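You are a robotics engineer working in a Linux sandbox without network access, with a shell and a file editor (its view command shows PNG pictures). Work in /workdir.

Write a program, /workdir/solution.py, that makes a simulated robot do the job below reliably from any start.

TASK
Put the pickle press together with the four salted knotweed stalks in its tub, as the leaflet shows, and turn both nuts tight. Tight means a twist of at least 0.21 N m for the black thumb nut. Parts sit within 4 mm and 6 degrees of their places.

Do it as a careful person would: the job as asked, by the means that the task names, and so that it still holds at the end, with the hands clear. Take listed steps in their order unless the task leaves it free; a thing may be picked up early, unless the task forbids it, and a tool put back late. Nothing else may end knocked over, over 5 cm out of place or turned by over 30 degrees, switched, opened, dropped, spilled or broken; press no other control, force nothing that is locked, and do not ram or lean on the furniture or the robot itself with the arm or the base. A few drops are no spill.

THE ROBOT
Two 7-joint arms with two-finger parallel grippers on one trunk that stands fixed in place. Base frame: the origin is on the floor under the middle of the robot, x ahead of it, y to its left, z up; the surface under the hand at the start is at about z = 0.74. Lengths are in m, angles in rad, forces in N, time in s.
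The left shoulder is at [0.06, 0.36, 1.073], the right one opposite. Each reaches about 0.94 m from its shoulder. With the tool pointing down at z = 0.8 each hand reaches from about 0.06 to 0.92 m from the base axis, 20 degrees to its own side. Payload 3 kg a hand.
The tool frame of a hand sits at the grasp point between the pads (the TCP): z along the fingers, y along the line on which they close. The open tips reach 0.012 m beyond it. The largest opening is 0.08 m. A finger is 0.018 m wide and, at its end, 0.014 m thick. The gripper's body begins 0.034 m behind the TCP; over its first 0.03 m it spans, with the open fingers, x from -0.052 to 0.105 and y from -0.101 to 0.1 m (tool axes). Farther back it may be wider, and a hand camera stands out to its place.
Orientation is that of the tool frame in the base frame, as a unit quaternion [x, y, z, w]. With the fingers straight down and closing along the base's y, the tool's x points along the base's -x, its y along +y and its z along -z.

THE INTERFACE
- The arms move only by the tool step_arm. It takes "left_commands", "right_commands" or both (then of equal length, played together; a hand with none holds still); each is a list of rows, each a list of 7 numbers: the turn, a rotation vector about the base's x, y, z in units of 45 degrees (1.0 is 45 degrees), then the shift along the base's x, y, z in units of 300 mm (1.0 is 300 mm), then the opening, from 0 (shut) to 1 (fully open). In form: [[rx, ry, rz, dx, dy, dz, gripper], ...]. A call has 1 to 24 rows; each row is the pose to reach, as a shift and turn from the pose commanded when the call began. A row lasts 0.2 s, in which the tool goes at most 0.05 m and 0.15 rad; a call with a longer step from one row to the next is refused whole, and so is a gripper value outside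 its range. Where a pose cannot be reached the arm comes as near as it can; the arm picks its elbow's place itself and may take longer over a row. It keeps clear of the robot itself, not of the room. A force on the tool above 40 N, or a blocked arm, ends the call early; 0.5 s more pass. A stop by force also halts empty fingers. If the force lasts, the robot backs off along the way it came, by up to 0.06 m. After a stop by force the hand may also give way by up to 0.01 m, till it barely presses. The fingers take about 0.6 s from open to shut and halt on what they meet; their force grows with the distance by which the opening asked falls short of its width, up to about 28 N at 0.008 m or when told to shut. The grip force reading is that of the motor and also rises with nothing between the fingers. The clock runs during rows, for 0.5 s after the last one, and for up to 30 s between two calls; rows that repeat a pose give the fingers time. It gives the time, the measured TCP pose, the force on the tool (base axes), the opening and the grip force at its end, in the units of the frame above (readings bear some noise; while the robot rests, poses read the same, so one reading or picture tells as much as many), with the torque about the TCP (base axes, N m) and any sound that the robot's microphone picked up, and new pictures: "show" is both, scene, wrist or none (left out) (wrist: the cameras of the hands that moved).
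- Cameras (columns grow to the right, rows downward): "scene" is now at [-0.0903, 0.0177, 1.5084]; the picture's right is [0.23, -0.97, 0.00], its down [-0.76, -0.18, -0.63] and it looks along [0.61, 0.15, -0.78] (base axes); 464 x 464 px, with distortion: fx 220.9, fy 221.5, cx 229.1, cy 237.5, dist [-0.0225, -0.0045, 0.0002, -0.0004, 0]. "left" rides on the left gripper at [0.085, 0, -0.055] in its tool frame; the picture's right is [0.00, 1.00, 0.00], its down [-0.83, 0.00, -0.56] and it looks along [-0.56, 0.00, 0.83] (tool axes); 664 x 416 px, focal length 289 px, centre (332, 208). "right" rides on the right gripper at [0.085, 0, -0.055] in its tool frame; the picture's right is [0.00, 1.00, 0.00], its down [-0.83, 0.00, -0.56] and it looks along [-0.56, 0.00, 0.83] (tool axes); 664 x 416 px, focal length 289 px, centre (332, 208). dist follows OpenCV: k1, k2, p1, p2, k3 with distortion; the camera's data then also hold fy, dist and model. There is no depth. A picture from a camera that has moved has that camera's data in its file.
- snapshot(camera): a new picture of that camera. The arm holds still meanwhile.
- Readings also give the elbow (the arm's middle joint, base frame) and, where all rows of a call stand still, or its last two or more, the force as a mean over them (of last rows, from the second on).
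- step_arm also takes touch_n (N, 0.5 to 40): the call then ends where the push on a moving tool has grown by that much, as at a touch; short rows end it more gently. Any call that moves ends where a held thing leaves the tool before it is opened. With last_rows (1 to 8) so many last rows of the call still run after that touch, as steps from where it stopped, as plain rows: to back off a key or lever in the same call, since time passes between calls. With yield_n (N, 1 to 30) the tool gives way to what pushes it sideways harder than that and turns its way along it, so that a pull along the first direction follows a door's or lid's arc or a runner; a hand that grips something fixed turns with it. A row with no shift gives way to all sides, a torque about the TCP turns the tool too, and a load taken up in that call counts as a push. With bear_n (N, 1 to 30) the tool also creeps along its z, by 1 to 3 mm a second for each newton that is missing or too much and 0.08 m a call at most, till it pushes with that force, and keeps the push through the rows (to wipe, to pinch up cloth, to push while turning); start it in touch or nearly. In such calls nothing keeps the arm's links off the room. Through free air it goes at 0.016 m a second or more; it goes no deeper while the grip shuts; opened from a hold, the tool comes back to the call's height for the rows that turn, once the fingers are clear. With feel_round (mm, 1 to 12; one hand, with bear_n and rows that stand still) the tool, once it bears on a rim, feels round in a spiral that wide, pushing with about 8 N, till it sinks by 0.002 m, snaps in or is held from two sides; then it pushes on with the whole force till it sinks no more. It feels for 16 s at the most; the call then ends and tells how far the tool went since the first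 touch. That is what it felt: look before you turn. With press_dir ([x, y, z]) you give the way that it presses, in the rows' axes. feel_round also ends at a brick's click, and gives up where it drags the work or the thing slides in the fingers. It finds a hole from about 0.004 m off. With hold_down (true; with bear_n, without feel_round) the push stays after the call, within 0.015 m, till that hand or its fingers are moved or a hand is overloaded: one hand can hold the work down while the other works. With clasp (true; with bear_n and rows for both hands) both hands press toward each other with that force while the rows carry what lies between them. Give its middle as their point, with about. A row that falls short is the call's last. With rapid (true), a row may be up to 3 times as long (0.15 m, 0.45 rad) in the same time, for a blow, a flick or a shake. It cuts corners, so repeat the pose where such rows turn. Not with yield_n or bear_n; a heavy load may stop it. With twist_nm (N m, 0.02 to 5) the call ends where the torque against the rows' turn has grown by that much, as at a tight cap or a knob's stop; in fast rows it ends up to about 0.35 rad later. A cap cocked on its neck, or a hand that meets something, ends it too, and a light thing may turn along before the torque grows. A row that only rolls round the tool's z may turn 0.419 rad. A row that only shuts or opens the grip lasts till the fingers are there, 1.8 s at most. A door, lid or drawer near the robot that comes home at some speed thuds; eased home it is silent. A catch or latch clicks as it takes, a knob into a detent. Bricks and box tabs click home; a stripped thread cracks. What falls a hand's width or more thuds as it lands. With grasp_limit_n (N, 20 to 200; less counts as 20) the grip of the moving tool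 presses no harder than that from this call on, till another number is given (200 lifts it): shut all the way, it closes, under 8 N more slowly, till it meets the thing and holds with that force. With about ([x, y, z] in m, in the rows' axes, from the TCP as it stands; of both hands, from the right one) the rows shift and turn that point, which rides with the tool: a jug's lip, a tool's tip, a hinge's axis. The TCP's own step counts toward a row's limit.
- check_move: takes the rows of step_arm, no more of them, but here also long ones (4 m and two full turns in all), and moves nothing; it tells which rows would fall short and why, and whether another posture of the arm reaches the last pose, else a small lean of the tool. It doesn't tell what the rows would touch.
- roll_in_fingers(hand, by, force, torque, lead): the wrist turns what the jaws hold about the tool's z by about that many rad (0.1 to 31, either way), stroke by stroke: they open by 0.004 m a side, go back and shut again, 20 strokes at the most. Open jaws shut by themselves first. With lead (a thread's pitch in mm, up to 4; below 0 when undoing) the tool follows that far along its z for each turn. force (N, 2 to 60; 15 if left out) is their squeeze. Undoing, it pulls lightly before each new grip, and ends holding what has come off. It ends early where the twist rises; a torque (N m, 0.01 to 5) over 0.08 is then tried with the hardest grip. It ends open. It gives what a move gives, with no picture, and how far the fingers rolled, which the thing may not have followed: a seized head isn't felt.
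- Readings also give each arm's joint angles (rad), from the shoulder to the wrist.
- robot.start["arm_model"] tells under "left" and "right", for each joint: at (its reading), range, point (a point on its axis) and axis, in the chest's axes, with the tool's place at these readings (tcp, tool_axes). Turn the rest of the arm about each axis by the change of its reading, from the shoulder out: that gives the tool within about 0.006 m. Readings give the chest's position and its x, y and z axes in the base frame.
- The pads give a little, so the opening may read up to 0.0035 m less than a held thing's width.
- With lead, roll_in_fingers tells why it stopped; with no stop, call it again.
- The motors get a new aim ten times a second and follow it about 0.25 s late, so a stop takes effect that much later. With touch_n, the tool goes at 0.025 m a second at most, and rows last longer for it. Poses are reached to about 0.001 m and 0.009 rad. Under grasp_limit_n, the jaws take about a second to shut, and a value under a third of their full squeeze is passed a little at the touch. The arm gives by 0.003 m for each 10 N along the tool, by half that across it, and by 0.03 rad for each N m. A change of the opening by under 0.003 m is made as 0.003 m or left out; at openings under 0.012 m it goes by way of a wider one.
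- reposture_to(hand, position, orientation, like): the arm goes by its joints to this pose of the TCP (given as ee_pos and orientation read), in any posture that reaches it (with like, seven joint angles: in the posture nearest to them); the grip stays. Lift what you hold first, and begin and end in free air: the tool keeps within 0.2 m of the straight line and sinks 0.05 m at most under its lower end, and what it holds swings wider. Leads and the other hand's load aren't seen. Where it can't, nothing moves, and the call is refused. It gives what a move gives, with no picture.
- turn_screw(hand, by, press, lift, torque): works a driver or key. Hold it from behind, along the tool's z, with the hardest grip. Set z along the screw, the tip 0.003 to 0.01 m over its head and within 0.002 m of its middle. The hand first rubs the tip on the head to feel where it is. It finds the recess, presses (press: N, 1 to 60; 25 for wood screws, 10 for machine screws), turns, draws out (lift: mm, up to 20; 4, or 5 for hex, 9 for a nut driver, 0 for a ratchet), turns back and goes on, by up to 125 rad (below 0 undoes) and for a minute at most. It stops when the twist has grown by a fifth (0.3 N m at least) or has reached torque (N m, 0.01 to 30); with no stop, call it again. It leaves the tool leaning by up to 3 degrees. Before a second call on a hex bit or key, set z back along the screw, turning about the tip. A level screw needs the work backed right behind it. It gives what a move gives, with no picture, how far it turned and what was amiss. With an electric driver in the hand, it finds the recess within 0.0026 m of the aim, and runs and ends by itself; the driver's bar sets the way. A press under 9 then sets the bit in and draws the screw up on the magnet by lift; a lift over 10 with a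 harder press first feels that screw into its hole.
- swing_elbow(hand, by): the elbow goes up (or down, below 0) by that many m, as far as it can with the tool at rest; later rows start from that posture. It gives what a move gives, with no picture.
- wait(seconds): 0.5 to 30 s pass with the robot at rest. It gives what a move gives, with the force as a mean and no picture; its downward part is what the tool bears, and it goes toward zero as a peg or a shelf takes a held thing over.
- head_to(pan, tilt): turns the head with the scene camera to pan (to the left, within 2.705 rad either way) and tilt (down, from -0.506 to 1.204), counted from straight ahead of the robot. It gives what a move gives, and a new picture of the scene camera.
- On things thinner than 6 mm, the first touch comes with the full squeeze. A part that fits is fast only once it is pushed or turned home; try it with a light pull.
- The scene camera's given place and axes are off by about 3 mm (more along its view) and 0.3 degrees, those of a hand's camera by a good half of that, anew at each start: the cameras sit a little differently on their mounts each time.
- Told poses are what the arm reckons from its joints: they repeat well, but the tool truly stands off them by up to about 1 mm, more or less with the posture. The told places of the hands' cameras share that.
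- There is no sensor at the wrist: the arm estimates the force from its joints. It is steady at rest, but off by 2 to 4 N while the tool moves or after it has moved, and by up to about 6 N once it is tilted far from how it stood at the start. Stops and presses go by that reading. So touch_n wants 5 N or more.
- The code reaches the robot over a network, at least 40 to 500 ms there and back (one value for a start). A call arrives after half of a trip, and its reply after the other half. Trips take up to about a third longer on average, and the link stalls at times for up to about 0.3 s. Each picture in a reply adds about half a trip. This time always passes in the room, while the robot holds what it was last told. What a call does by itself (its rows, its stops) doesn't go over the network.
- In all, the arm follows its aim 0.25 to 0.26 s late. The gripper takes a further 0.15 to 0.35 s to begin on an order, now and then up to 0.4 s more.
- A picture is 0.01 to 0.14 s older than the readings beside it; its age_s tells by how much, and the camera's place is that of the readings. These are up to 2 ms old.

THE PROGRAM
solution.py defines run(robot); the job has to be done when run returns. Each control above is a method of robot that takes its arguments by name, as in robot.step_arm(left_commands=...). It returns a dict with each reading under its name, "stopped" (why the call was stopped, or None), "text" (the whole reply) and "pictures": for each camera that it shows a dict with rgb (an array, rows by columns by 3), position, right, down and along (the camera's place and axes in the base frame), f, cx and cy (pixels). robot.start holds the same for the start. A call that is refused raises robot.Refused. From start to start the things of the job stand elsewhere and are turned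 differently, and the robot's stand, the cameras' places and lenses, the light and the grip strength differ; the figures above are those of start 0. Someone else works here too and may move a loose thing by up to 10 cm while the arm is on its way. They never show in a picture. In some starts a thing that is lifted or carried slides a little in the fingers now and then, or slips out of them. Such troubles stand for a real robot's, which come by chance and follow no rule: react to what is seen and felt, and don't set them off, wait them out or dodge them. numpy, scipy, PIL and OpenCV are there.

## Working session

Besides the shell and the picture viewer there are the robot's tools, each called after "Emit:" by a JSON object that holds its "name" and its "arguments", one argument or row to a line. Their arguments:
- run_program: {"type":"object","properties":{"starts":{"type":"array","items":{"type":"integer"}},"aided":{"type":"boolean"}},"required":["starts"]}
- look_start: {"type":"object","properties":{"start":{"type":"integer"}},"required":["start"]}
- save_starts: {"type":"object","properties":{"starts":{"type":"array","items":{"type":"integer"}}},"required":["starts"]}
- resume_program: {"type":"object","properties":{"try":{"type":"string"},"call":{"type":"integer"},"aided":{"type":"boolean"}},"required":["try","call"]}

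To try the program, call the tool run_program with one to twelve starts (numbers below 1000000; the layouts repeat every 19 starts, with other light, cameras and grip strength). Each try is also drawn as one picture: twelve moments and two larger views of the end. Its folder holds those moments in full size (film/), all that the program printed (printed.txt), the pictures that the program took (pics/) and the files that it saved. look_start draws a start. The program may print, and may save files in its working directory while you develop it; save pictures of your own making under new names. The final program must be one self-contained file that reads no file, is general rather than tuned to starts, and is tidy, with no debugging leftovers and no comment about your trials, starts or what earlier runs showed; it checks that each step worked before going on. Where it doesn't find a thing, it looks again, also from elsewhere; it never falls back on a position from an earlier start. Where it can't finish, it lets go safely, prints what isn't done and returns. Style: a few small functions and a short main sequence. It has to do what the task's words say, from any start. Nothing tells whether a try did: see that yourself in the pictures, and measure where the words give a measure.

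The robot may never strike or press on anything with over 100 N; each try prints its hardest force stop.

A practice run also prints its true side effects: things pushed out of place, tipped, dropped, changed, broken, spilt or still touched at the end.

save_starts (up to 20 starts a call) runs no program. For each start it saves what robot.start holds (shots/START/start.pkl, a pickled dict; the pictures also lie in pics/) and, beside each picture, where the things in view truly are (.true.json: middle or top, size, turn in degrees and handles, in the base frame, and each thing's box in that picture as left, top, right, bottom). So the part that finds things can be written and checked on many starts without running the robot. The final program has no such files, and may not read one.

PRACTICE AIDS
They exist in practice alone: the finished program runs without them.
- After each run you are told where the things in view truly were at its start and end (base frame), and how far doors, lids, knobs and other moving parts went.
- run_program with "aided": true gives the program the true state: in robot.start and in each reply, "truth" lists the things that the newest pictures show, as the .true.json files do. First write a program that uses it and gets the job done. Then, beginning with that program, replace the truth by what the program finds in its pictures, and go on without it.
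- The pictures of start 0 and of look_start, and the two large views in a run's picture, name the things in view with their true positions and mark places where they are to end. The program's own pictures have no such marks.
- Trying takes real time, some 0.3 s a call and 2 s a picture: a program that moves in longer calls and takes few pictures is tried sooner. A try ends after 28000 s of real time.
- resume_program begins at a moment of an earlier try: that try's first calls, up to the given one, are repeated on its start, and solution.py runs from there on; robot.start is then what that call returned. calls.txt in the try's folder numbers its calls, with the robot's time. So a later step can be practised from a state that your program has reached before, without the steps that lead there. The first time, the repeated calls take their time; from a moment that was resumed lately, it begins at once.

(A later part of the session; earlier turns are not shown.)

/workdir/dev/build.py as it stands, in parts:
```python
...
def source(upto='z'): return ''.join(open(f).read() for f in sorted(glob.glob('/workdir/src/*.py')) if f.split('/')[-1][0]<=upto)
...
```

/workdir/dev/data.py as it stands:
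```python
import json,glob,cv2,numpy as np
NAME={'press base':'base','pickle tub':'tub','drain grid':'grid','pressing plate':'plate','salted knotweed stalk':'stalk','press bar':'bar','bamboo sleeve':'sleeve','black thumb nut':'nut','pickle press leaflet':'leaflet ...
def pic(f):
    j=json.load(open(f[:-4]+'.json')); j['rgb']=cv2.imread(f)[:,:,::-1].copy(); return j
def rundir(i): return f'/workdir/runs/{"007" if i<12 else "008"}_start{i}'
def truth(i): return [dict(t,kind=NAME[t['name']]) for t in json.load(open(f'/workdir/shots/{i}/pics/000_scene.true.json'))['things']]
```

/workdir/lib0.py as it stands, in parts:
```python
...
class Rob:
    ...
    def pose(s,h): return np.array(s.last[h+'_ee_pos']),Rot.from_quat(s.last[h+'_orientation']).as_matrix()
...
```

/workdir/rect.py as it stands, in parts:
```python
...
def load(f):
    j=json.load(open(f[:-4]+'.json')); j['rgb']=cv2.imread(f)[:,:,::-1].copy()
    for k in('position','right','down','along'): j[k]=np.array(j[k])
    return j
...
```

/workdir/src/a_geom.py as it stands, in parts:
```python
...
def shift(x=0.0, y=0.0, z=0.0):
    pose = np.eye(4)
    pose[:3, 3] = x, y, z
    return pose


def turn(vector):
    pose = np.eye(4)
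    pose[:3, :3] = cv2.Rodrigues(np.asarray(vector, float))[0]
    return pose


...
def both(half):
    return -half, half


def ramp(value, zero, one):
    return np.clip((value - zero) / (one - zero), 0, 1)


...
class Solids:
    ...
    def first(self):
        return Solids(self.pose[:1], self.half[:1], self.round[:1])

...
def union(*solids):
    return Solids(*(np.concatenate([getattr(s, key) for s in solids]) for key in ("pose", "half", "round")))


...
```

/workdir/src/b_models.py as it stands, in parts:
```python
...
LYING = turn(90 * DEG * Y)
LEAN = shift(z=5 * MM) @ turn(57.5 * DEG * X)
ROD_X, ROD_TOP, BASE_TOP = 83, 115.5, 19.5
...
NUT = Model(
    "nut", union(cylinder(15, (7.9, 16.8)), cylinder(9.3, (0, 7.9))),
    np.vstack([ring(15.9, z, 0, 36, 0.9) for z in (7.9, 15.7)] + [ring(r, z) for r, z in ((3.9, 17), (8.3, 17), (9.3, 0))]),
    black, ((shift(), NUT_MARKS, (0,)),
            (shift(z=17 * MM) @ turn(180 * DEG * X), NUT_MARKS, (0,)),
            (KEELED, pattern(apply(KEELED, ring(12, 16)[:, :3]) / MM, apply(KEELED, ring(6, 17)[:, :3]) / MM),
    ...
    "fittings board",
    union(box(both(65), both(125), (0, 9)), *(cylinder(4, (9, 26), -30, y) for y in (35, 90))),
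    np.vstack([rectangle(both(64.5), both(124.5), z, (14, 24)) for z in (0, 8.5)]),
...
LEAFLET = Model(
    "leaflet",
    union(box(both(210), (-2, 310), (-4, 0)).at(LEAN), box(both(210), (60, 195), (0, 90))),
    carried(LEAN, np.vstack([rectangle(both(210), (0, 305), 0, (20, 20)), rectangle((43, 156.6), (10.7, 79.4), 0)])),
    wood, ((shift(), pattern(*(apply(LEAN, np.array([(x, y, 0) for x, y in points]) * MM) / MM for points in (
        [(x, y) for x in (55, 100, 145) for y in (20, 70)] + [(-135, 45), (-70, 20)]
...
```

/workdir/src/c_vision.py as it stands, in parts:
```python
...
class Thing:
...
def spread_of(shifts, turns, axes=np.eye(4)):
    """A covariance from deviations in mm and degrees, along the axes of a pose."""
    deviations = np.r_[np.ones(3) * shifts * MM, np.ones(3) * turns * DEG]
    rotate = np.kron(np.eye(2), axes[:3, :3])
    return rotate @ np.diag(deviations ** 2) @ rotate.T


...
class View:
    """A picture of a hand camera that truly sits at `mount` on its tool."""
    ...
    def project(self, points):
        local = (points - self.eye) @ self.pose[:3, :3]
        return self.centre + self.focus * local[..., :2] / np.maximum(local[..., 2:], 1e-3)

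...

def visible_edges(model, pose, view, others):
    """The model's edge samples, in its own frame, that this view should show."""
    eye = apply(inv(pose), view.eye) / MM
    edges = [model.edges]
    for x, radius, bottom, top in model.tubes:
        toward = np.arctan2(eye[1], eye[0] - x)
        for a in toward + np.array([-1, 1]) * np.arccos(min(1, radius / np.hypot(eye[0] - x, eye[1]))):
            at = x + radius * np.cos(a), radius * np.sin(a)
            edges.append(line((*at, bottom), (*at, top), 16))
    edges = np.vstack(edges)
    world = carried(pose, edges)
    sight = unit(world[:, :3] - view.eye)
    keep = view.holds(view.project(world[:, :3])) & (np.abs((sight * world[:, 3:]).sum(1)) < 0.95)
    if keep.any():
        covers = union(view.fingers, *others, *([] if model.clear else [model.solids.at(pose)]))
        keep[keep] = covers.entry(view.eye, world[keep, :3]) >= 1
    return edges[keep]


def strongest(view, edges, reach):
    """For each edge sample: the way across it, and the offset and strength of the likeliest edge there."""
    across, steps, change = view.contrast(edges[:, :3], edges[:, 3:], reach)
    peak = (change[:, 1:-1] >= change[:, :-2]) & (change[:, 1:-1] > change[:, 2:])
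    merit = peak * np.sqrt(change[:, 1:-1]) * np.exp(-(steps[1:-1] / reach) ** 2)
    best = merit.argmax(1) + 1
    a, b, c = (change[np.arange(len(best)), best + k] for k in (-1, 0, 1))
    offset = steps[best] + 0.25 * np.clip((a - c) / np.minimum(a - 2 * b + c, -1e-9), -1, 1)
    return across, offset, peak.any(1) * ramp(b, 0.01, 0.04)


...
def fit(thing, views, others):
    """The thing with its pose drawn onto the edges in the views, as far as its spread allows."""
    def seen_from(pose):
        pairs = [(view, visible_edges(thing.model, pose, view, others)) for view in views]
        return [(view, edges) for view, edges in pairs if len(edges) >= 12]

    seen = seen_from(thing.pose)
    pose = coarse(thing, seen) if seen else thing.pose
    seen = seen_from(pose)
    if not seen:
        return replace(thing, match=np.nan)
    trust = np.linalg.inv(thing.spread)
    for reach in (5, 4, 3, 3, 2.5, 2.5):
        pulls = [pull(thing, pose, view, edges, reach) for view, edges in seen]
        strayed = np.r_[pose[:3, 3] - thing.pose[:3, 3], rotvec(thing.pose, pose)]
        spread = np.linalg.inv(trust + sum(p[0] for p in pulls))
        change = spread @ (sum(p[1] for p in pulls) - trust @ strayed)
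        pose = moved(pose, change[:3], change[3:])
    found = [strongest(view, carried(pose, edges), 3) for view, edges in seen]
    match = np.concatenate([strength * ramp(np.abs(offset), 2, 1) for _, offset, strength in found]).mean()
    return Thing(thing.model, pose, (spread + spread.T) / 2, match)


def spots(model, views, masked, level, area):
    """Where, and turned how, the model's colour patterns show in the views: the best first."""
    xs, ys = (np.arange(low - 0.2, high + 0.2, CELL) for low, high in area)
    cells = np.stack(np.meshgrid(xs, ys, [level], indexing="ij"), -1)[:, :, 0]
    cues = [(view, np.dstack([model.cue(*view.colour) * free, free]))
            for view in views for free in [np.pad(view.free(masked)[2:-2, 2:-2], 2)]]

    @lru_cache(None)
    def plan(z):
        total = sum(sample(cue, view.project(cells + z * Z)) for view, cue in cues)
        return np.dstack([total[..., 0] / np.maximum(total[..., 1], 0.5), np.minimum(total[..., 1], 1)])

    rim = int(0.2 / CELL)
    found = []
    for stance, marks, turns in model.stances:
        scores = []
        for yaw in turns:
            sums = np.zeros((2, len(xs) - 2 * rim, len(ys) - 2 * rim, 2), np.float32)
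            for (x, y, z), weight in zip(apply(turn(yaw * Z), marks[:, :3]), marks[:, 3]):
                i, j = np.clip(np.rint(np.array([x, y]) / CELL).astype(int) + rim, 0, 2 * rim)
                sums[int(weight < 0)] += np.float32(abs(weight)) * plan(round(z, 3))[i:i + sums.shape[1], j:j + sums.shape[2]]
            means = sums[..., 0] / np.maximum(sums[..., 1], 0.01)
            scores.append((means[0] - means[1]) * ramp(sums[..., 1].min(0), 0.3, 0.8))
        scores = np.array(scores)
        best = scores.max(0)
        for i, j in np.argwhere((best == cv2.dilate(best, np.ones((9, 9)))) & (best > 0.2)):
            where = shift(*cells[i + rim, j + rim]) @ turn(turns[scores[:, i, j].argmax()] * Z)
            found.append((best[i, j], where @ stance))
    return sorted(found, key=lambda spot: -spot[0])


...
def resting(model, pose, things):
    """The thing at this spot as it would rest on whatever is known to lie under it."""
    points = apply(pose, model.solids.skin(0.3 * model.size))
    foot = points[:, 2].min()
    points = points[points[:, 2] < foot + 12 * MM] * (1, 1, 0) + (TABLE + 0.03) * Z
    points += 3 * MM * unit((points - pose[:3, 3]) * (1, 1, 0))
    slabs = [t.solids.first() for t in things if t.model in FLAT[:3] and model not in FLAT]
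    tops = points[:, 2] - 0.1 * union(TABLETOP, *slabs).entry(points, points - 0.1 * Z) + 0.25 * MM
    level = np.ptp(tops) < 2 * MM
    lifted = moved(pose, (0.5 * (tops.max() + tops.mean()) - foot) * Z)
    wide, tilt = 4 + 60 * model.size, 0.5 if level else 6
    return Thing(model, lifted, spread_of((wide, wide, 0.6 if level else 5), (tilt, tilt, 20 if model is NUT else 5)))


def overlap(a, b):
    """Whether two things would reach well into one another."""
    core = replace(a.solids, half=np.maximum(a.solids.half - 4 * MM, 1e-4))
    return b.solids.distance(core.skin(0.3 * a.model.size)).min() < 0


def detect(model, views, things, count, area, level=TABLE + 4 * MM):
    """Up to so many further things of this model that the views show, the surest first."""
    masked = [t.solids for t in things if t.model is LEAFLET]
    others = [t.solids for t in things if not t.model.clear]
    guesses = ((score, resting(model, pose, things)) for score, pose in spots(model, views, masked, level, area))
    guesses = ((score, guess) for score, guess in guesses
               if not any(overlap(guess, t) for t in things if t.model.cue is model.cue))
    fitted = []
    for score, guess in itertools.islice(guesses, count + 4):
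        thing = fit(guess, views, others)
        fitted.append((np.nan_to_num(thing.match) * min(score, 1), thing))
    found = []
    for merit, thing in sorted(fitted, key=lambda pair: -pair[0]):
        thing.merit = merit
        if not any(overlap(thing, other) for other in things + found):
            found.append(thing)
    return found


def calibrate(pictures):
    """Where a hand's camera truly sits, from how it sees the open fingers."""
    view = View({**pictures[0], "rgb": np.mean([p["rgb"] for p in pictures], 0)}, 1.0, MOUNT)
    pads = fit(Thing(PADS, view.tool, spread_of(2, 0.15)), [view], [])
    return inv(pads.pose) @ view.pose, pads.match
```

```bash
cd /workdir && python3 - <<'E'
s=open('src/c_vision.py').read()
a=s.index('def detect('); b=s.index('def calibrate')
s=s[:a]+'''def detect(model, views, things, count, area, level=TABLE + 4 * MM):
    """Up to so many further things of this model that the views show, the surest first."""
    masked = [t.solids for t in things if t.model is LEAFLET]
    others = [t.solids for t in things if not t.model.clear]
    alike = [t for t in things if t.model.cue is model.cue]
    guesses = ((score, resting(model, pose, things)) for score, pose in spots(model, views, masked, level, area))
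    guesses = ((score, guess) for score, guess in guesses if not any(overlap(guess, t) for t in alike))
    fitted = []
    for score, guess in itertools.islice(guesses, count * len(model.stances) + 3):
        thing = best_fit(guess, views, others)
        fitted.append((thing.match * score, thing))
    found = []
    for merit, thing in sorted(fitted, key=lambda pair: -pair[0]):
        thing.merit = merit
        if not any(overlap(thing, other) for other in alike + found):
            found.append(thing)
    return found


'''+s[b:]
s=s.replace("(tilt, tilt, 20 if model is NUT else 5)","(tilt, tilt, 5)")
s=s.replace("return replace(thing, match=np.nan)","return replace(thing, match=0.0)")
s=s.replace("strength * ramp(np.abs(offset), 2, 1) for","strength / (1 + (offset / 1.2) ** 2) for")
s=s.replace('''def spots(''','''def best_fit(thing, views, others):
    """Like fit, but a nut's lobes may stand anywhere."""
    if thing.model is not NUT:
        return fit(thing, views, others)
    spread = thing.spread + spread_of(0, (0, 0, 10), thing.pose)
    tries = [Thing(NUT, thing.pose @ turn(a * DEG * Z), spread) for a in (0, -20, 20)]
    return max((fit(t, views, others) for t in tries), key=lambda t: t.match)


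def spots(''')
s=s.replace("for stance, marks, turns in model.stances:","for rank, (stance, marks, turns) in enumerate(model.stances):")
s=s.replace("found.append((best[i, j], where @ stance))","found.append((np.tanh(1.5 * best[i, j]) * 0.92 ** rank, where @ stance))")
open('src/c_vision.py','w').write(s)
s=open('src/b_models.py').read()
s=s.replace("union(box(both(65), both(125), (0, 9)),","union(box(both(64.6), both(124.6), (0, 9)),")
s=s.replace("turn(57.5 * DEG * X)","turn(57.2 * DEG * X)").replace("shift(z=5 * MM) @ turn(57","shift(0, -3 * MM, 4 * MM) @ turn(57")
open('src/b_models.py','w').write(s)
E
python3 dev/t_det.py
```

```text
0 6.8s 
1 5.9s nut e[ 0. -1.  3.] yaw-1 tilt1/0 m0.86/0.79
2 5.6s nut e[ 1. -0.  3.] yaw8 tilt51/51 m0.78/0.57
3 5.9s leaflet e[ 1. -2.  3.] yaw-0 tilt1/0 m0.84/0.67
4 5.9s board e[-1.  3. -0.] yaw0 tilt0/0 m0.82/0.61
5 5.6s board e[-1. -5. -0.] yaw-0 tilt0/0 m0.87/0.72
6 6.5s 
7 6.1s 
8 6.5s leaflet e[ 3. -1.  1.] yaw-1 tilt1/0 m0.81/0.63
9 6.5s board e[-1.  3. -0.] yaw0 tilt0/0 m0.68/0.51
10 6.4s leaflet e[-0. -1.  3.] yaw-0 tilt2/0 m0.76/0.57
11 6.9s tub e[  7.  20. -14.] yaw-88 tilt3/0 m0.43/0.38 | stalk e[ 2. -1. -4.] yaw-0 tilt0/8 m0.90/0.81
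12 6.0s leaflet e[-0. -1.  3.] yaw0 tilt2/0 m0.83/0.65 | nut e[0. 0. 0.] yaw2 tilt4/0 m0.93/0.88
13 5.8s 
14 6.9s leaflet e[ 2. -1.  1.] yaw-1 tilt1/0 m0.83/0.65
15 6.3s tub e[-0.  1. -4.] yaw-0 tilt8/8 m0.74/0.71
16 6.4s leaflet e[ 3. -2.  1.] yaw0 tilt1/0 m0.74/0.53
17 6.5s tub e[-2.  1.  2.] yaw-0 tilt5/0 m0.63/0.59
18 6.9s grid e[-2. -3.  3.] yaw1 tilt5/9 m0.83/0.78 | tub e[ 3.  3. -5.] yaw-1 tilt2/5 m0.61/0.58
[0.24816819 0.11302568 0.27264207]
leaflet med [ 1.1 -0.8  2.  -0.1] mad [0.9 0.5 0.6 0.2] match [0.7  0.77 0.84] merit [0.53 0.53 0.6 ] false [0.24 0.27 0.28]
board med [-0.6  0.5 -0.   0. ] mad [0.6 0.9 0.  0.1] match [0.68 0.77 0.96] merit [0.45 0.48 0.54] false [0.36 0.41 0.45]
tray med [-0.2 -0.4 -0.   0.1] mad [0.6 0.4 0.1 0.2] match [0.77 0.92 0.97] merit [0.61 0.65 0.81] false [0. 0. 0.]
base med [-0.  -0.4 -0.1  0. ] mad [0.4 0.6 0.1 0.2] match [0.63 0.73 0.78] merit [0.54 0.55 0.62] false [0.19 0.25 0.27]
plate med [-0.3 -0.1  0.1 -0.1] mad [0.5 0.3 0.3 0.2] match [0.76 0.86 0.94] merit [0.6  0.66 0.72] false [0.23 0.3  0.35]
bar med [-0.1  0.   0.2  0. ] mad [0.4 0.3 0.2 0.2] match [0.69 0.86 0.9 ] merit [0.55 0.68 0.76] false [0.   0.29 0.32]
grid med [-0.2 -0.4  0.1  0.2] mad [0.5 0.5 0.3 0.3] match [0.82 0.95 0.98] merit [0.75 0.8  0.91] false [0. 0. 0.]
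tub med [0.  0.6 0.5 0.1] mad [0.9 0.9 0.5 0.3] match [0.43 0.76 0.84] merit [0.38 0.59 0.63] false [0.21 0.32 0.36]
stalk med [ 0.   0.1 -0.2 -0.1] mad [0.4 0.5 0.2 0.3] match [0.7  0.82 0.97] merit [0.6  0.63 0.71] false [0. 0. 0.]
nut med [-0.1 -0.   0.5  0.1] mad [0.5 0.4 0.1 0.9] match [0.67 0.87 0.93] merit [0.54 0.65 0.82] false [0.22 0.32 0.34]
sleeve med [-0.1 -0.1 -0.5  0. ] mad [0.6 0.4 0.1 0. ] match [0.68 0.87 0.93] merit [0.54 0.65 0.72] false [0.48 0.52 0.55]
```

```bash
cd /workdir && cat > dev/draw.py <<'E'
import cv2,numpy as np
def overlay(G,view,thing,others=(),size=380,pad=25,gain=1.25,dots=True):
    e=G['visible_edges'](thing.model,thing.pose,view,list(others)); allp=view.project(G['apply'](thing.pose,thing.model.edges[:,:3]))
    lo=np.clip(allp.min(0)-pad,0,view.shape-20); hi=np.clip(allp.max(0)+pad,20,view.shape); c=(lo+hi)/2; r=max(hi-lo)/2; s=size/2/r
    M=np.array([[-s,0,size/2+s*c[0]],[0,-s,size/2+s*c[1]]]); im=cv2.warpAffine(np.clip(view.image[:,:,::-1]*gain,0,255).astype(np.uint8),M,(size,size),flags=cv2.INTER_CUBIC)
    if len(e) and dots:
        w=G['carried'](thing.pose,e); a,off,st=G['strongest'](view,w,3); p=view.project(w[:,:3])@M[:,:2].T+M[:,2]
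        for q,o,t in zip(p,off,st): cv2.circle(im,(int(q[0]*4+.5),int(q[1]*4+.5)),5,(0,255,0) if t>.5 and abs(o)<1 else (0,255,255) if t>.5 else (0,0,255),-1,cv2.LINE_AA,2)
    cv2.putText(im,f'{thing.model.name} {thing.match:.2f}',(3,14),0,.5,(255,255,0),1)
    return im
def sheet(ims,cols,f='/workdir/v/s0.png'):
    ims=list(ims)
    while len(ims)%cols: ims.append(np.zeros_like(ims[0]))
    cv2.imwrite(f,np.vstack([np.hstack(ims[r:r+cols]) for r in range(0,len(ims),cols)]))
E
cat > dev/t_tub.py <<'E'
import sys,time,pickle; sys.path[:0]=['dev','.']
from data import *; from build import source; from draw import *
exec(source('c'))
MM_={m.name:m for m in (LEAFLET,BOARD,TRAY,BASE,PLATE,BAR,GRID,TUB,STALK,NUT,SLEEVE)}
ims=[]
for i in (11,15,17):
    W,mounts=pickle.load(open(f'dev/world{i}.pkl','rb')); things=[Thing(MM_[n],p,s) for n,p,s in W]
    views=[View(pic(f'{rundir(i)}/pics/{n}_left.png'),.08,mounts['left']) for n in('000','001','002','003')]
    t=[t for t in things if t.model is TUB][0]; print([x for x in truth(i) if x['kind']=='tub'])
    ims+=[overlay(globals(),v,t) for v in views]
sheet(ims,4)
for i in (0,1,2,3):
    W,mounts=pickle.load(open(f'dev/world{i}.pkl','rb')); things=[Thing(MM_[n],p,s) for n,p,s in W]
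    views=[View(pic(f'{rundir(i)}/pics/{n}_{h}.png'),.08,mounts[h]) for n in('000','001','002') for h in mounts]
    f=detect(SLEEVE,views,things,1,((.2,.9),(-.6,.6)))[0]; print(f.merit,f.match,f.pose[:3,2:].T.round(3),[t.model.name for t in things if gap(t.pose,f.pose)<.04])
E
python3 dev/t_tub.py
```

```text
[{'name': 'pickle tub', 'centre': [0.649, 0.393, 0.771], 'size': [0.12, 0.1, 0.045], 'yaw': -114.0, 'tilt': 0, 'foot_top_z': [0.749, 0.794], 'box': [137, 191, 175, 221], 'kind': 'tub'}]
[{'name': 'pickle tub', 'centre': [0.53, 0.292, 0.77], 'size': [0.12, 0.1, 0.045], 'yaw': -82.0, 'tilt': 8, 'foot_top_z': [0.74, 0.799], 'box': [142, 217, 172, 242], 'kind': 'tub'}]
[{'name': 'pickle tub', 'centre': [0.505, 0.296, 0.771], 'size': [0.12, 0.1, 0.045], 'yaw': 180.0, 'tilt': 0, 'foot_top_z': [0.749, 0.794], 'box': [141, 219, 172, 248], 'kind': 'tub'}]
0.46102324673479966 0.5593502300943362 [[ 0.     0.001  1.   ]
 [ 0.401 -0.183  0.78 ]] ['nut']
0.4944969780107802 0.5475051885458972 [[-0.     0.     1.   ]
 [ 0.373 -0.239  0.78 ]] ['nut']
0.5008694685178942 0.5618004407339987 [[-0.001 -0.001  1.   ]
 [ 0.348 -0.191  0.78 ]] ['nut']
0.5106960354755156 0.5834026798563529 [[-0.    -0.     1.   ]
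 [ 0.357 -0.183  0.779]] ['nut']
```

View /workdir/v/s0.png

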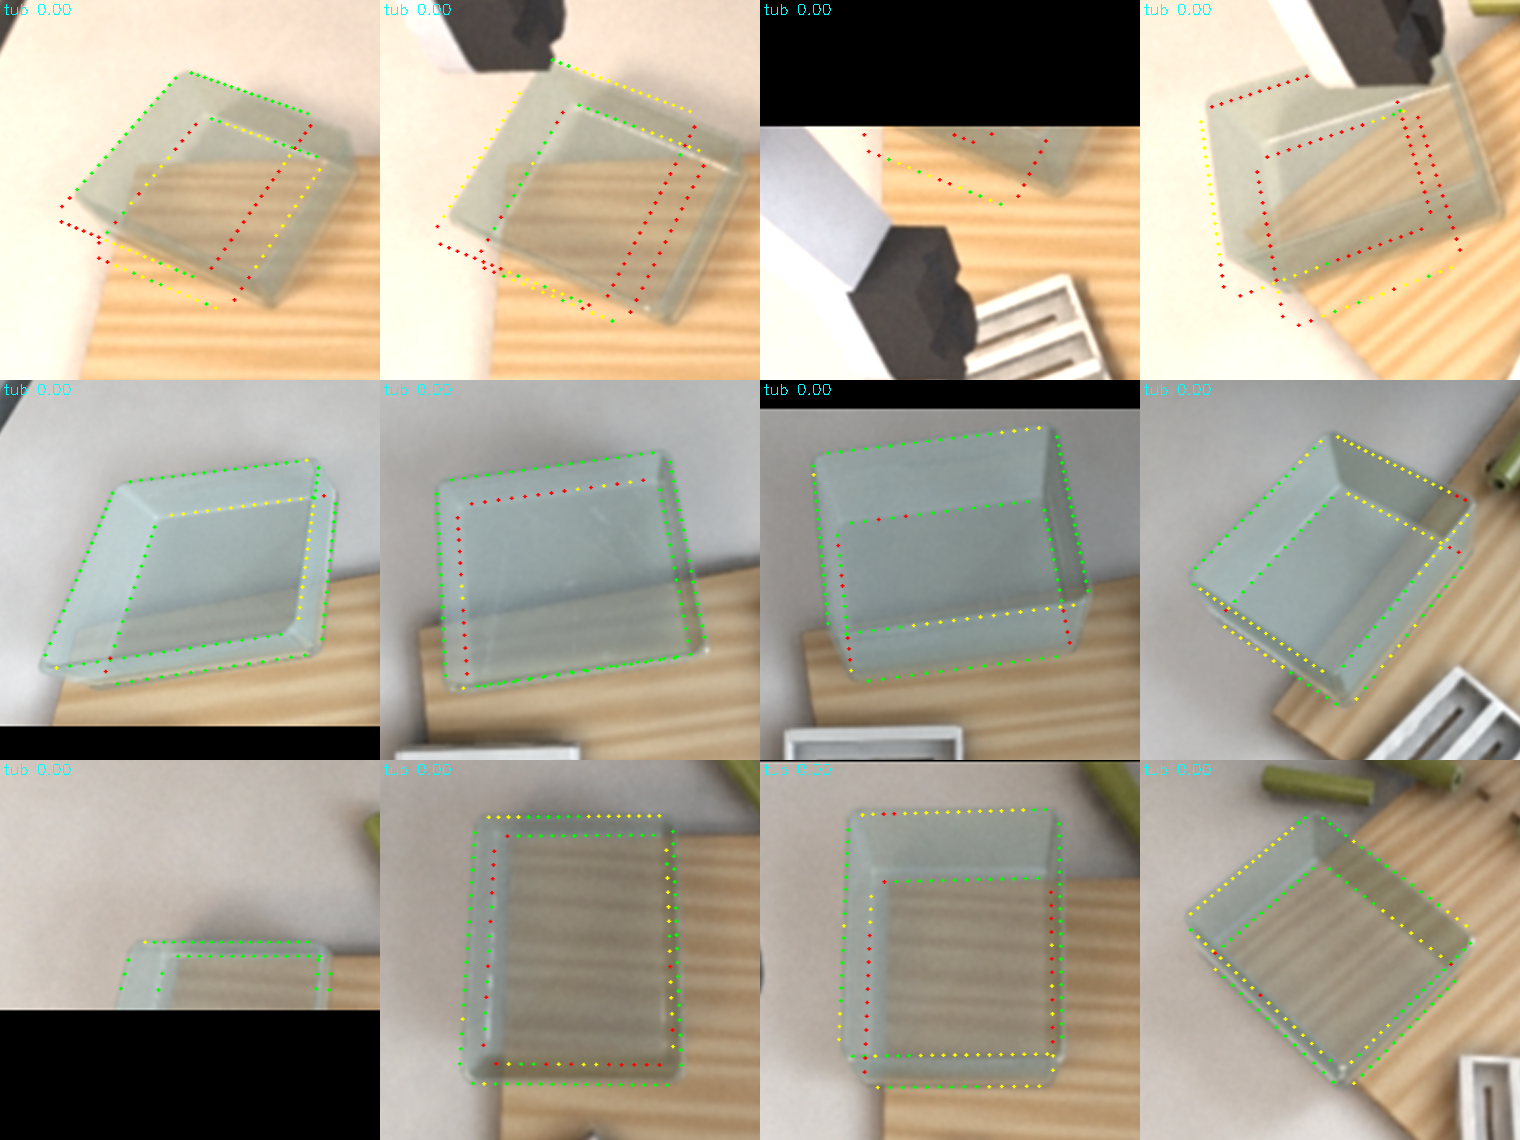

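```bash
cd /workdir; ls; ls src dev; cat src/a_geom.py; cat src/b_models.py
```

```text
ba.pkl
dev
dev_ba.py
lib0.py
mont.py
pics
rect.py
runs
shots
solution.py
src
start0
tab.py
v
dev:
build.py
col.py
col2.py
data.py
draw.py
fing.py
leaf.py
t_cal.py
t_cal2.py
t_det.py
t_map.py
t_spots.py
t_tub.py
world0.pkl
world1.pkl
world10.pkl
world11.pkl
world12.pkl
world13.pkl
world14.pkl
world15.pkl
world16.pkl
world17.pkl
world18.pkl
world2.pkl
world3.pkl
world4.pkl
world5.pkl
world6.pkl
world7.pkl
world8.pkl
world9.pkl

src:
a_geom.py
b_models.py
c_vision.py
"""Assemble the pickle press as its leaflet shows and tighten both thumb nuts.

Every part has a small 3-D model. The hand cameras find the parts by colour and
locate them by fitting the models' edges; grasps are chosen against the same models.
"""
import heapq
import itertools
from dataclasses import dataclass, field, replace
from functools import lru_cache

import cv2
import numpy as np
from scipy.spatial.transform import Rotation

MM = 0.001
DEG = np.pi / 180
X, Y, Z = np.eye(3)
TABLE = 0.74


# ---------------------------------------------------------------- geometry

def shift(x=0.0, y=0.0, z=0.0):
    pose = np.eye(4)
    pose[:3, 3] = x, y, z
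    return pose


def turn(vector):
    pose = np.eye(4)
    pose[:3, :3] = cv2.Rodrigues(np.asarray(vector, float))[0]
    return pose


def inv(pose):
    out = np.eye(4)
    out[:3, :3] = pose[:3, :3].T
    out[:3, 3] = -pose[:3, :3].T @ pose[:3, 3]
    return out


def apply(pose, points):
    return points @ pose[:3, :3].T + pose[:3, 3]


def unit(v):
    return v / np.maximum(np.linalg.norm(v, axis=-1, keepdims=True), 1e-12)


def angle(a, b):
    return np.arccos(np.clip(unit(a) @ unit(b), -1, 1))


def wrap(a, period=2 * np.pi):
    return (a + period / 2) % period - period / 2


def rotvec(a, b):
    """The turn, about the base's axes, that takes pose a to pose b."""
    return Rotation.from_matrix(b[:3, :3] @ a[:3, :3].T).as_rotvec()


def moved(pose, by=(0, 0, 0), turned=(0, 0, 0)):
    """The pose turned about its own origin and shifted, both in the base's axes."""
    out = turn(turned) @ pose
    out[:3, 3] = pose[:3, 3] + by
    return out


def gap(a, b):
    return np.linalg.norm(a[:3, 3] - b[:3, 3])


def both(half):
    return -half, half


def ramp(value, zero, one):
    return np.clip((value - zero) / (one - zero), 0, 1)


@dataclass
class Solids:
    """Boxes and cylinders (along z), each given by its middle's pose and its half sizes."""
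    pose: np.ndarray
    half: np.ndarray
    round: np.ndarray

    def at(self, pose):
        return Solids(pose @ self.pose, self.half, self.round)

    def first(self):
        return Solids(self.pose[:1], self.half[:1], self.round[:1])

    def local(self, points):
        return (points - self.pose[:, None, :3, 3]) @ self.pose[:, :3, :3]

    def outside(self, points):
        """Signed distances, solids by points."""
        q = np.abs(self.local(points))
        q[self.round, :, 0] = np.hypot(q[self.round, :, 0], q[self.round, :, 1])
        q[self.round, :, 1] = -1
        q -= self.half[:, None]
        deepest = np.maximum(np.maximum(q[..., 0], q[..., 1]), q[..., 2])
        q = np.maximum(q, 0)
        return np.sqrt(np.einsum("snk,snk->sn", q, q)) + np.minimum(deepest, 0)

    def distance(self, points):
        return self.outside(points).min(0, initial=1)

    def near(self, points, reach):
        """Those of the solids that come within this reach of any of the points."""
        keep = self.outside(points).min(1) < reach
        return Solids(self.pose[keep], self.half[keep], self.round[keep])

    def entry(self, starts, ends):
        """How far along each ray it first enters a solid: below 1 if before its end."""
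        origin = self.local(np.atleast_2d(starts))
        ray = self.local(ends) - origin + 1e-12
        half = self.half[:, None] - 0.25 * MM
        a, b = (-half - origin) / ray, (half - origin) / ray
        enter, leave = np.minimum(a, b).max(2), np.maximum(a, b).min(2)
        square = (ray[..., :2] ** 2).sum(2)
        mid = -(ray[..., :2] * origin[..., :2]).sum(2) / square
        spread = mid ** 2 - ((origin[..., :2] ** 2).sum(2) - half[..., 0] ** 2) / square
        root = np.where(self.round[:, None], np.sqrt(np.maximum(spread, 0)), np.inf)
        enter, leave = np.maximum(enter, mid - root), np.minimum(leave, mid + root)
        return np.where((enter < leave) & (leave > 0), enter, 1).min(0, initial=1)

    def skin(self, step):
        """Points all over the surfaces, about a step apart."""
        out = []
        for pose, half, is_round in zip(self.pose, self.half, self.round):
            axes = [np.linspace(-1, 1, int(np.ceil(2 * h / step)) + 1) for h in half]
            q = np.stack(np.meshgrid(*axes), -1).reshape(-1, 3)
            q = q[np.abs(q).max(1) == 1]
            if is_round:
                q[:, :2] = unit(q[:, :2]) * np.abs(q[:, :2]).max(1, keepdims=True)
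            out.append(apply(pose, q * half))
        return np.vstack(out)


def union(*solids):
    return Solids(*(np.concatenate([getattr(s, key) for s in solids]) for key in ("pose", "half", "round")))


def box(xs, ys, zs):
    """A box between these bounds, in mm."""
    bounds = np.array([xs, ys, zs]) * MM
    return Solids(shift(*bounds.mean(1))[None], np.ptp(bounds, axis=1)[None] / 2, np.array([False]))


def cylinder(radius, zs, x=0.0, y=0.0):
    """An upright cylinder, in mm."""
    return replace(box((x - radius, x + radius), (y - radius, y + radius), zs), round=np.array([True]))


# ---------------------------------------------------------------- models (sizes in mm)

def line(a, b, count):
    """Samples along an edge: a point and the edge's direction in each row."""
    a, b = np.array(a) * MM, np.array(b) * MM
    share = 0.04 + 0.92 * (np.arange(count)[:, None] + 0.5) / count
    return np.hstack([a + share * (b - a), np.tile(unit(b - a), (count, 1))])


def rectangle(xs, ys, z, counts=(14, 14)):
    return np.vstack([line((xs[0], y, z), (xs[1], y, z), counts[0]) for y in ys]
                     + [line((x, ys[0], z), (x, ys[1], z), counts[1]) for x in xs])


def ring(radius, z, x=0.0, count=16, lobe=0.0):
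    def at(a):
        r = radius + lobe * np.cos(6 * a)
        return np.stack([x + r * np.cos(a), r * np.sin(a), np.full(count, z)], 1) * MM
    a = np.arange(count) * 2 * np.pi / count
    return np.hstack([at(a), unit(at(a + 1e-3) - at(a - 1e-3))])


def carried(pose, edges):
    return np.hstack([apply(pose, edges[:, :3]), edges[:, 3:] @ pose[:3, :3].T])


def pattern(inside, outside):
    """Points (mm) that should and should not have a thing's colour, with their weights."""
    return np.vstack([np.c_[np.array(points) * MM, np.full(len(points), sign / len(points))]
                      for points, sign in ((inside, 1), (outside, -1))])


def border(hx, hy, z, x=0.0):
    nx, ny = (int(np.clip(h / 7, 2, 7)) for h in (hx, hy))
    return rectangle((x - hx, x + hx), both(hy), z, (nx, ny))[:, :3] / MM


def patch(hx, hy, z, edge=4.0):
    return pattern(border(hx - edge, hy - edge, z), border(hx + edge, hy + edge, z))


def circles(radii, levels):
    return np.vstack([ring(r, z, count=8)[:, :3] / MM for r in radii for z in levels])


def wood(red, yellow, light):
    return ramp(red, 0.03, 0.09)


def pine(red, yellow, light):
    return ramp(yellow, 0.07, 0.15) * ramp(red, 0.09, 0.05)


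def green(red, yellow, light):
    return ramp(red, -0.12, -0.22) * ramp(red + 0.55 * yellow, 0.06, 0.02)


def bamboo(red, yellow, light):
    return ramp(red, -0.01, -0.06) * ramp(yellow, 0.2, 0.3) * ramp(red + 0.55 * yellow, 0.02, 0.06)


def glass(red, yellow, light):
    return np.clip(-red / 0.05, -0.5, 1.5) * ramp(yellow, 0.3, 0.2) * ramp(light, -1.4, -1.0)


def white(red, yellow, light):
    return np.clip(light, -1, 0.7) / 0.5 - 3 * np.abs(yellow)


def black(red, yellow, light):
    return np.clip(-light, -0.7, 1.2) - 2 * np.clip(yellow, 0, 0.6)


@dataclass(eq=False)
class Model:
    name: str
    solids: Solids
    edges: np.ndarray
    cue: object = None                 # how well a colour suits it
    stances: tuple = ()                # (pose on a level top, colour pattern, yaws to try)
    tubes: tuple = ()                  # (x, radius, bottom, top) of cylinders whose outlines show
    clear: bool = False                # can be seen through
    size: float = 0.05                 # the half size that its distance is judged by


def yaws(span, step):
    return np.arange(0, span, step) * DEG


LYING = turn(90 * DEG * Y)
LEAN = shift(0, -3 * MM, 4 * MM) @ turn(57.2 * DEG * X)
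ROD_X, ROD_TOP, BASE_TOP = 83, 115.5, 19.5
SIDES = tuple(itertools.product((-1, 1), repeat=2))

BASE = Model(
    "base",
    union(box(both(107), both(64.8), (0, BASE_TOP)),
          *(box((s * 61.3, s * 66.1), both(56.2), (BASE_TOP, 27)) for s in (-1, 1)),
          *(box((s * 30, s * 61.3), (t * 51.2, t * 56.2), (BASE_TOP, 27)) for s, t in SIDES),
          *(cylinder(4, (BASE_TOP, ROD_TOP), s * ROD_X) for s in (-1, 1))),
    np.vstack([rectangle(both(106.7), both(64.6), z, (22, 16)) for z in (0, 19.4)]
              + [line((s * x, -50, 27.2), (s * x, 50, 27.2), 8) for s in (-1, 1) for x in (61.3, 66.1)]
              + [line((s * 32, t * y, 27.2), (s * 60, t * y, 27.2), 3) for s, t in SIDES for y in (51.2, 56.2)]
              + [ring(3.8, 115.1, s * ROD_X, 8) for s in (-1, 1)]),
    wood, ((shift(), patch(107, 65, 14, 5), yaws(180, 4)),),
    tubes=tuple((s * ROD_X, 3.8, 25, 113) for s in (-1, 1)), size=0.08)

TUB = Model(
    "tub",
    union(box(both(60), both(50), (0, 3.8)),
          *(box((s * 57.2, s * 60), both(50), (0, 45)) for s in (-1, 1)),
          *(box(both(60), (s * 47.2, s * 50), (0, 45)) for s in (-1, 1))),
    np.vstack([rectangle(both(59.1), both(48.8), 45.1, (18, 18)), rectangle(both(57.7), both(48.1), 0)]),
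    glass, ((shift(), patch(62, 52, 22, 8), yaws(180, 5)),), clear=True)

GRID = Model(
    "grid",
    union(box(both(55.4), both(44.1), (0, 4.1)), box(both(3.3), both(42.2), (0, 19)),
          *(box((s * a, s * b), both(44.1), (0, 11.9)) for s in (-1, 1) for a, b in ((22.7, 29.2), (48.8, 55.4))),
          *(box(both(55.4), (s * 40.9, s * 44.1), (0, 11.9)) for s in (-1, 1))),
    np.vstack([rectangle(both(55.3), both(44), 11.9), rectangle(both(3.3), both(42.2), 19, (1, 10))]
              + [line((s * x, -38, 11.9), (s * x, 38, 11.9), 8) for s in (-1, 1) for x in (22.7, 29.2, 48.8)]
              + [line((s * a, t * 40.9, 11.9), (s * (a + 17), t * 40.9, 11.9), 3) for s, t in SIDES for a in (4, 30)]
              + [rectangle((x - 1.9, x + 1.9), both(30), 4.1, (1, 5)) for x in (-39, -13, 13, 39)]),
    white, ((shift(), pattern([(x, y, 12) for x in (-52, -26, 0, 26, 52) for y in (-36, -18, 0, 18, 36)]
                              + [(x, y, 12) for x in (-39, -13, 13, 39) for y in both(42)],
                              [(x, y, 4) for x in (-39, -13, 13, 39) for y in (-26, -13, 0, 13, 26)]
                              + list(border(60, 49, 4))), yaws(180, 4)),))

PLATE = Model(
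    "plate",
    union(box(both(55.5), both(45), (0, 7.6)), box(both(29.6), both(12), (0, 35))),
    np.vstack([rectangle(both(55.4), both(45), z) for z in (0, 7.4)] + [rectangle(both(29.4), both(11.9), 34.8, (10, 4))]),
    wood, ((shift(), patch(55.5, 45, 6), yaws(180, 5)),))

BAR = Model(
    "bar", box(both(99.8), both(15.8), (0, 15.8)),
    np.vstack([rectangle(both(99.7), both(15.7), z, (26, 6)) for z in (0, 15.7)]
              + [ring(4.6, 15.7, s * ROD_X) for s in (-1, 1)]),
    wood, ((shift(), patch(100, 16, 10, 5), yaws(180, 3)),))

SLEEVE = Model(
    "sleeve", cylinder(10.3, both(30.5)),
    np.vstack([ring(r, z) for r in (10.3, 4.3) for z in both(30.4)]),
    bamboo, ((shift(z=30.7 * MM), pattern(circles([5], (12, 30, 48)), circles([17], (12, 30, 48))), (0,)),
             (shift(z=10.3 * MM) @ LYING, patch(30.5, 10.3, 10, 4.5), yaws(180, 10))),
    tubes=((0, 10.3, -29, 29),), size=0.02)

STALK = Model(
    "stalk", cylinder(8.3, both(36.8)),
    np.vstack([ring(r, z) for r in (8.2, 3.7) for z in both(36.7)]),
    green, ((shift(z=8.4 * MM) @ LYING, patch(37, 9, 8.4), yaws(180, 7.5)),),
    tubes=((0, 8.2, -35, 35),), size=0.025)

NUT_MARKS = pattern(circles([12], [15]), circles((5, 7, 22), [15]))
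KEELED = shift(-7 * MM, 0, 7.2 * MM) @ turn(51 * DEG * Y)
NUT = Model(
    "nut", union(cylinder(15, (7.9, 16.8)), cylinder(9.3, (0, 7.9))),
    np.vstack([ring(15.9, z, 0, 36, 0.9) for z in (7.9, 15.7)] + [ring(r, z) for r, z in ((3.9, 17), (8.3, 17), (9.3, 0))]),
    black, ((shift(), NUT_MARKS, (0,)),
            (shift(z=17 * MM) @ turn(180 * DEG * X), NUT_MARKS, (0,)),
            (KEELED, pattern(apply(KEELED, ring(12, 16)[:, :3]) / MM, apply(KEELED, ring(6, 17)[:, :3]) / MM),
             yaws(360, 20))), size=0.015)

BOARD = Model(
    "pickling board",
    union(box(both(150), both(125), (0, 9)),
          *(box((x - 3, x + 3), (y - 6, y + 6), (9, 17)) for x in (53, 97) for y in range(-1, 112, 28))),
    np.vstack([rectangle(both(150), both(125), z, (24, 24)) for z in (0, 8)]),
    pine, ((shift(), patch(150, 125, 8, 6), yaws(180, 3) - np.pi),), size=0.1)

TRAY = Model(
    "fittings board",
    union(box(both(64.6), both(124.6), (0, 9)), *(cylinder(4, (9, 26), -30, y) for y in (35, 90))),
    np.vstack([rectangle(both(64.5), both(124.5), z, (14, 24)) for z in (0, 8.5)]),
    pine, ((shift(), patch(65, 125, 8, 6), yaws(180, 3) - np.pi),), size=0.1)

LEAFLET = Model(
    "leaflet",
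    union(box(both(210), (-2, 310), (-4, 0)).at(LEAN), box(both(210), (60, 195), (0, 90))),
    carried(LEAN, np.vstack([rectangle(both(210), (0, 305), 0, (20, 20)), rectangle((43, 156.6), (10.7, 79.4), 0)])),
    wood, ((shift(), pattern(*(apply(LEAN, np.array([(x, y, 0) for x, y in points]) * MM) / MM for points in (
        [(x, y) for x in (55, 100, 145) for y in (20, 70)] + [(-135, 45), (-70, 20)]
        + [(x + dx, 115) for x in (-152, -50, 50, 152) for dx in (-28, 28)],
        [(x, y) for x in (-180, -25, 30, 170) for y in (20, 70)] + [(x, 115) for x in (-101, 0, 101)]))),
        yaws(84, 3) - 132 * DEG),), size=0.1)

PADS = Model(
    "pads", box(both(1), both(1), both(1)),
    np.vstack([line((a[0], s * a[1], a[2]), (b[0], s * b[1], b[2]), 8) for s in (-1, 1) for a, b in (
        ((8.8, 40.4, 9.4), (8.8, 49, 9.4)), ((8.8, 49.3, 9.3), (8.8, 49.3, -5.4)),
        ((8, 48.1, -5.8), (-8.5, 48.4, -5.6)), ((-8.8, 47.9, -5.6), (-8.8, 40.9, -5.6)))]), size=0.2)


def fingers(opening):
    """Both fingers in the tool's frame."""
    a = opening / 2 / MM
    return union(*(box(both(hx), (s * (a + inner), s * (a + outer)), zs) for s in (-1, 1) for hx, inner, outer, zs in (
        (9, 0, 14.3, (-6, 12)), (9.5, 5, 18.5, (-12, -6)), (10, 9, 22.5, (-18, -12)), (10.5, 10, 27, (-36, -18)))))
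```

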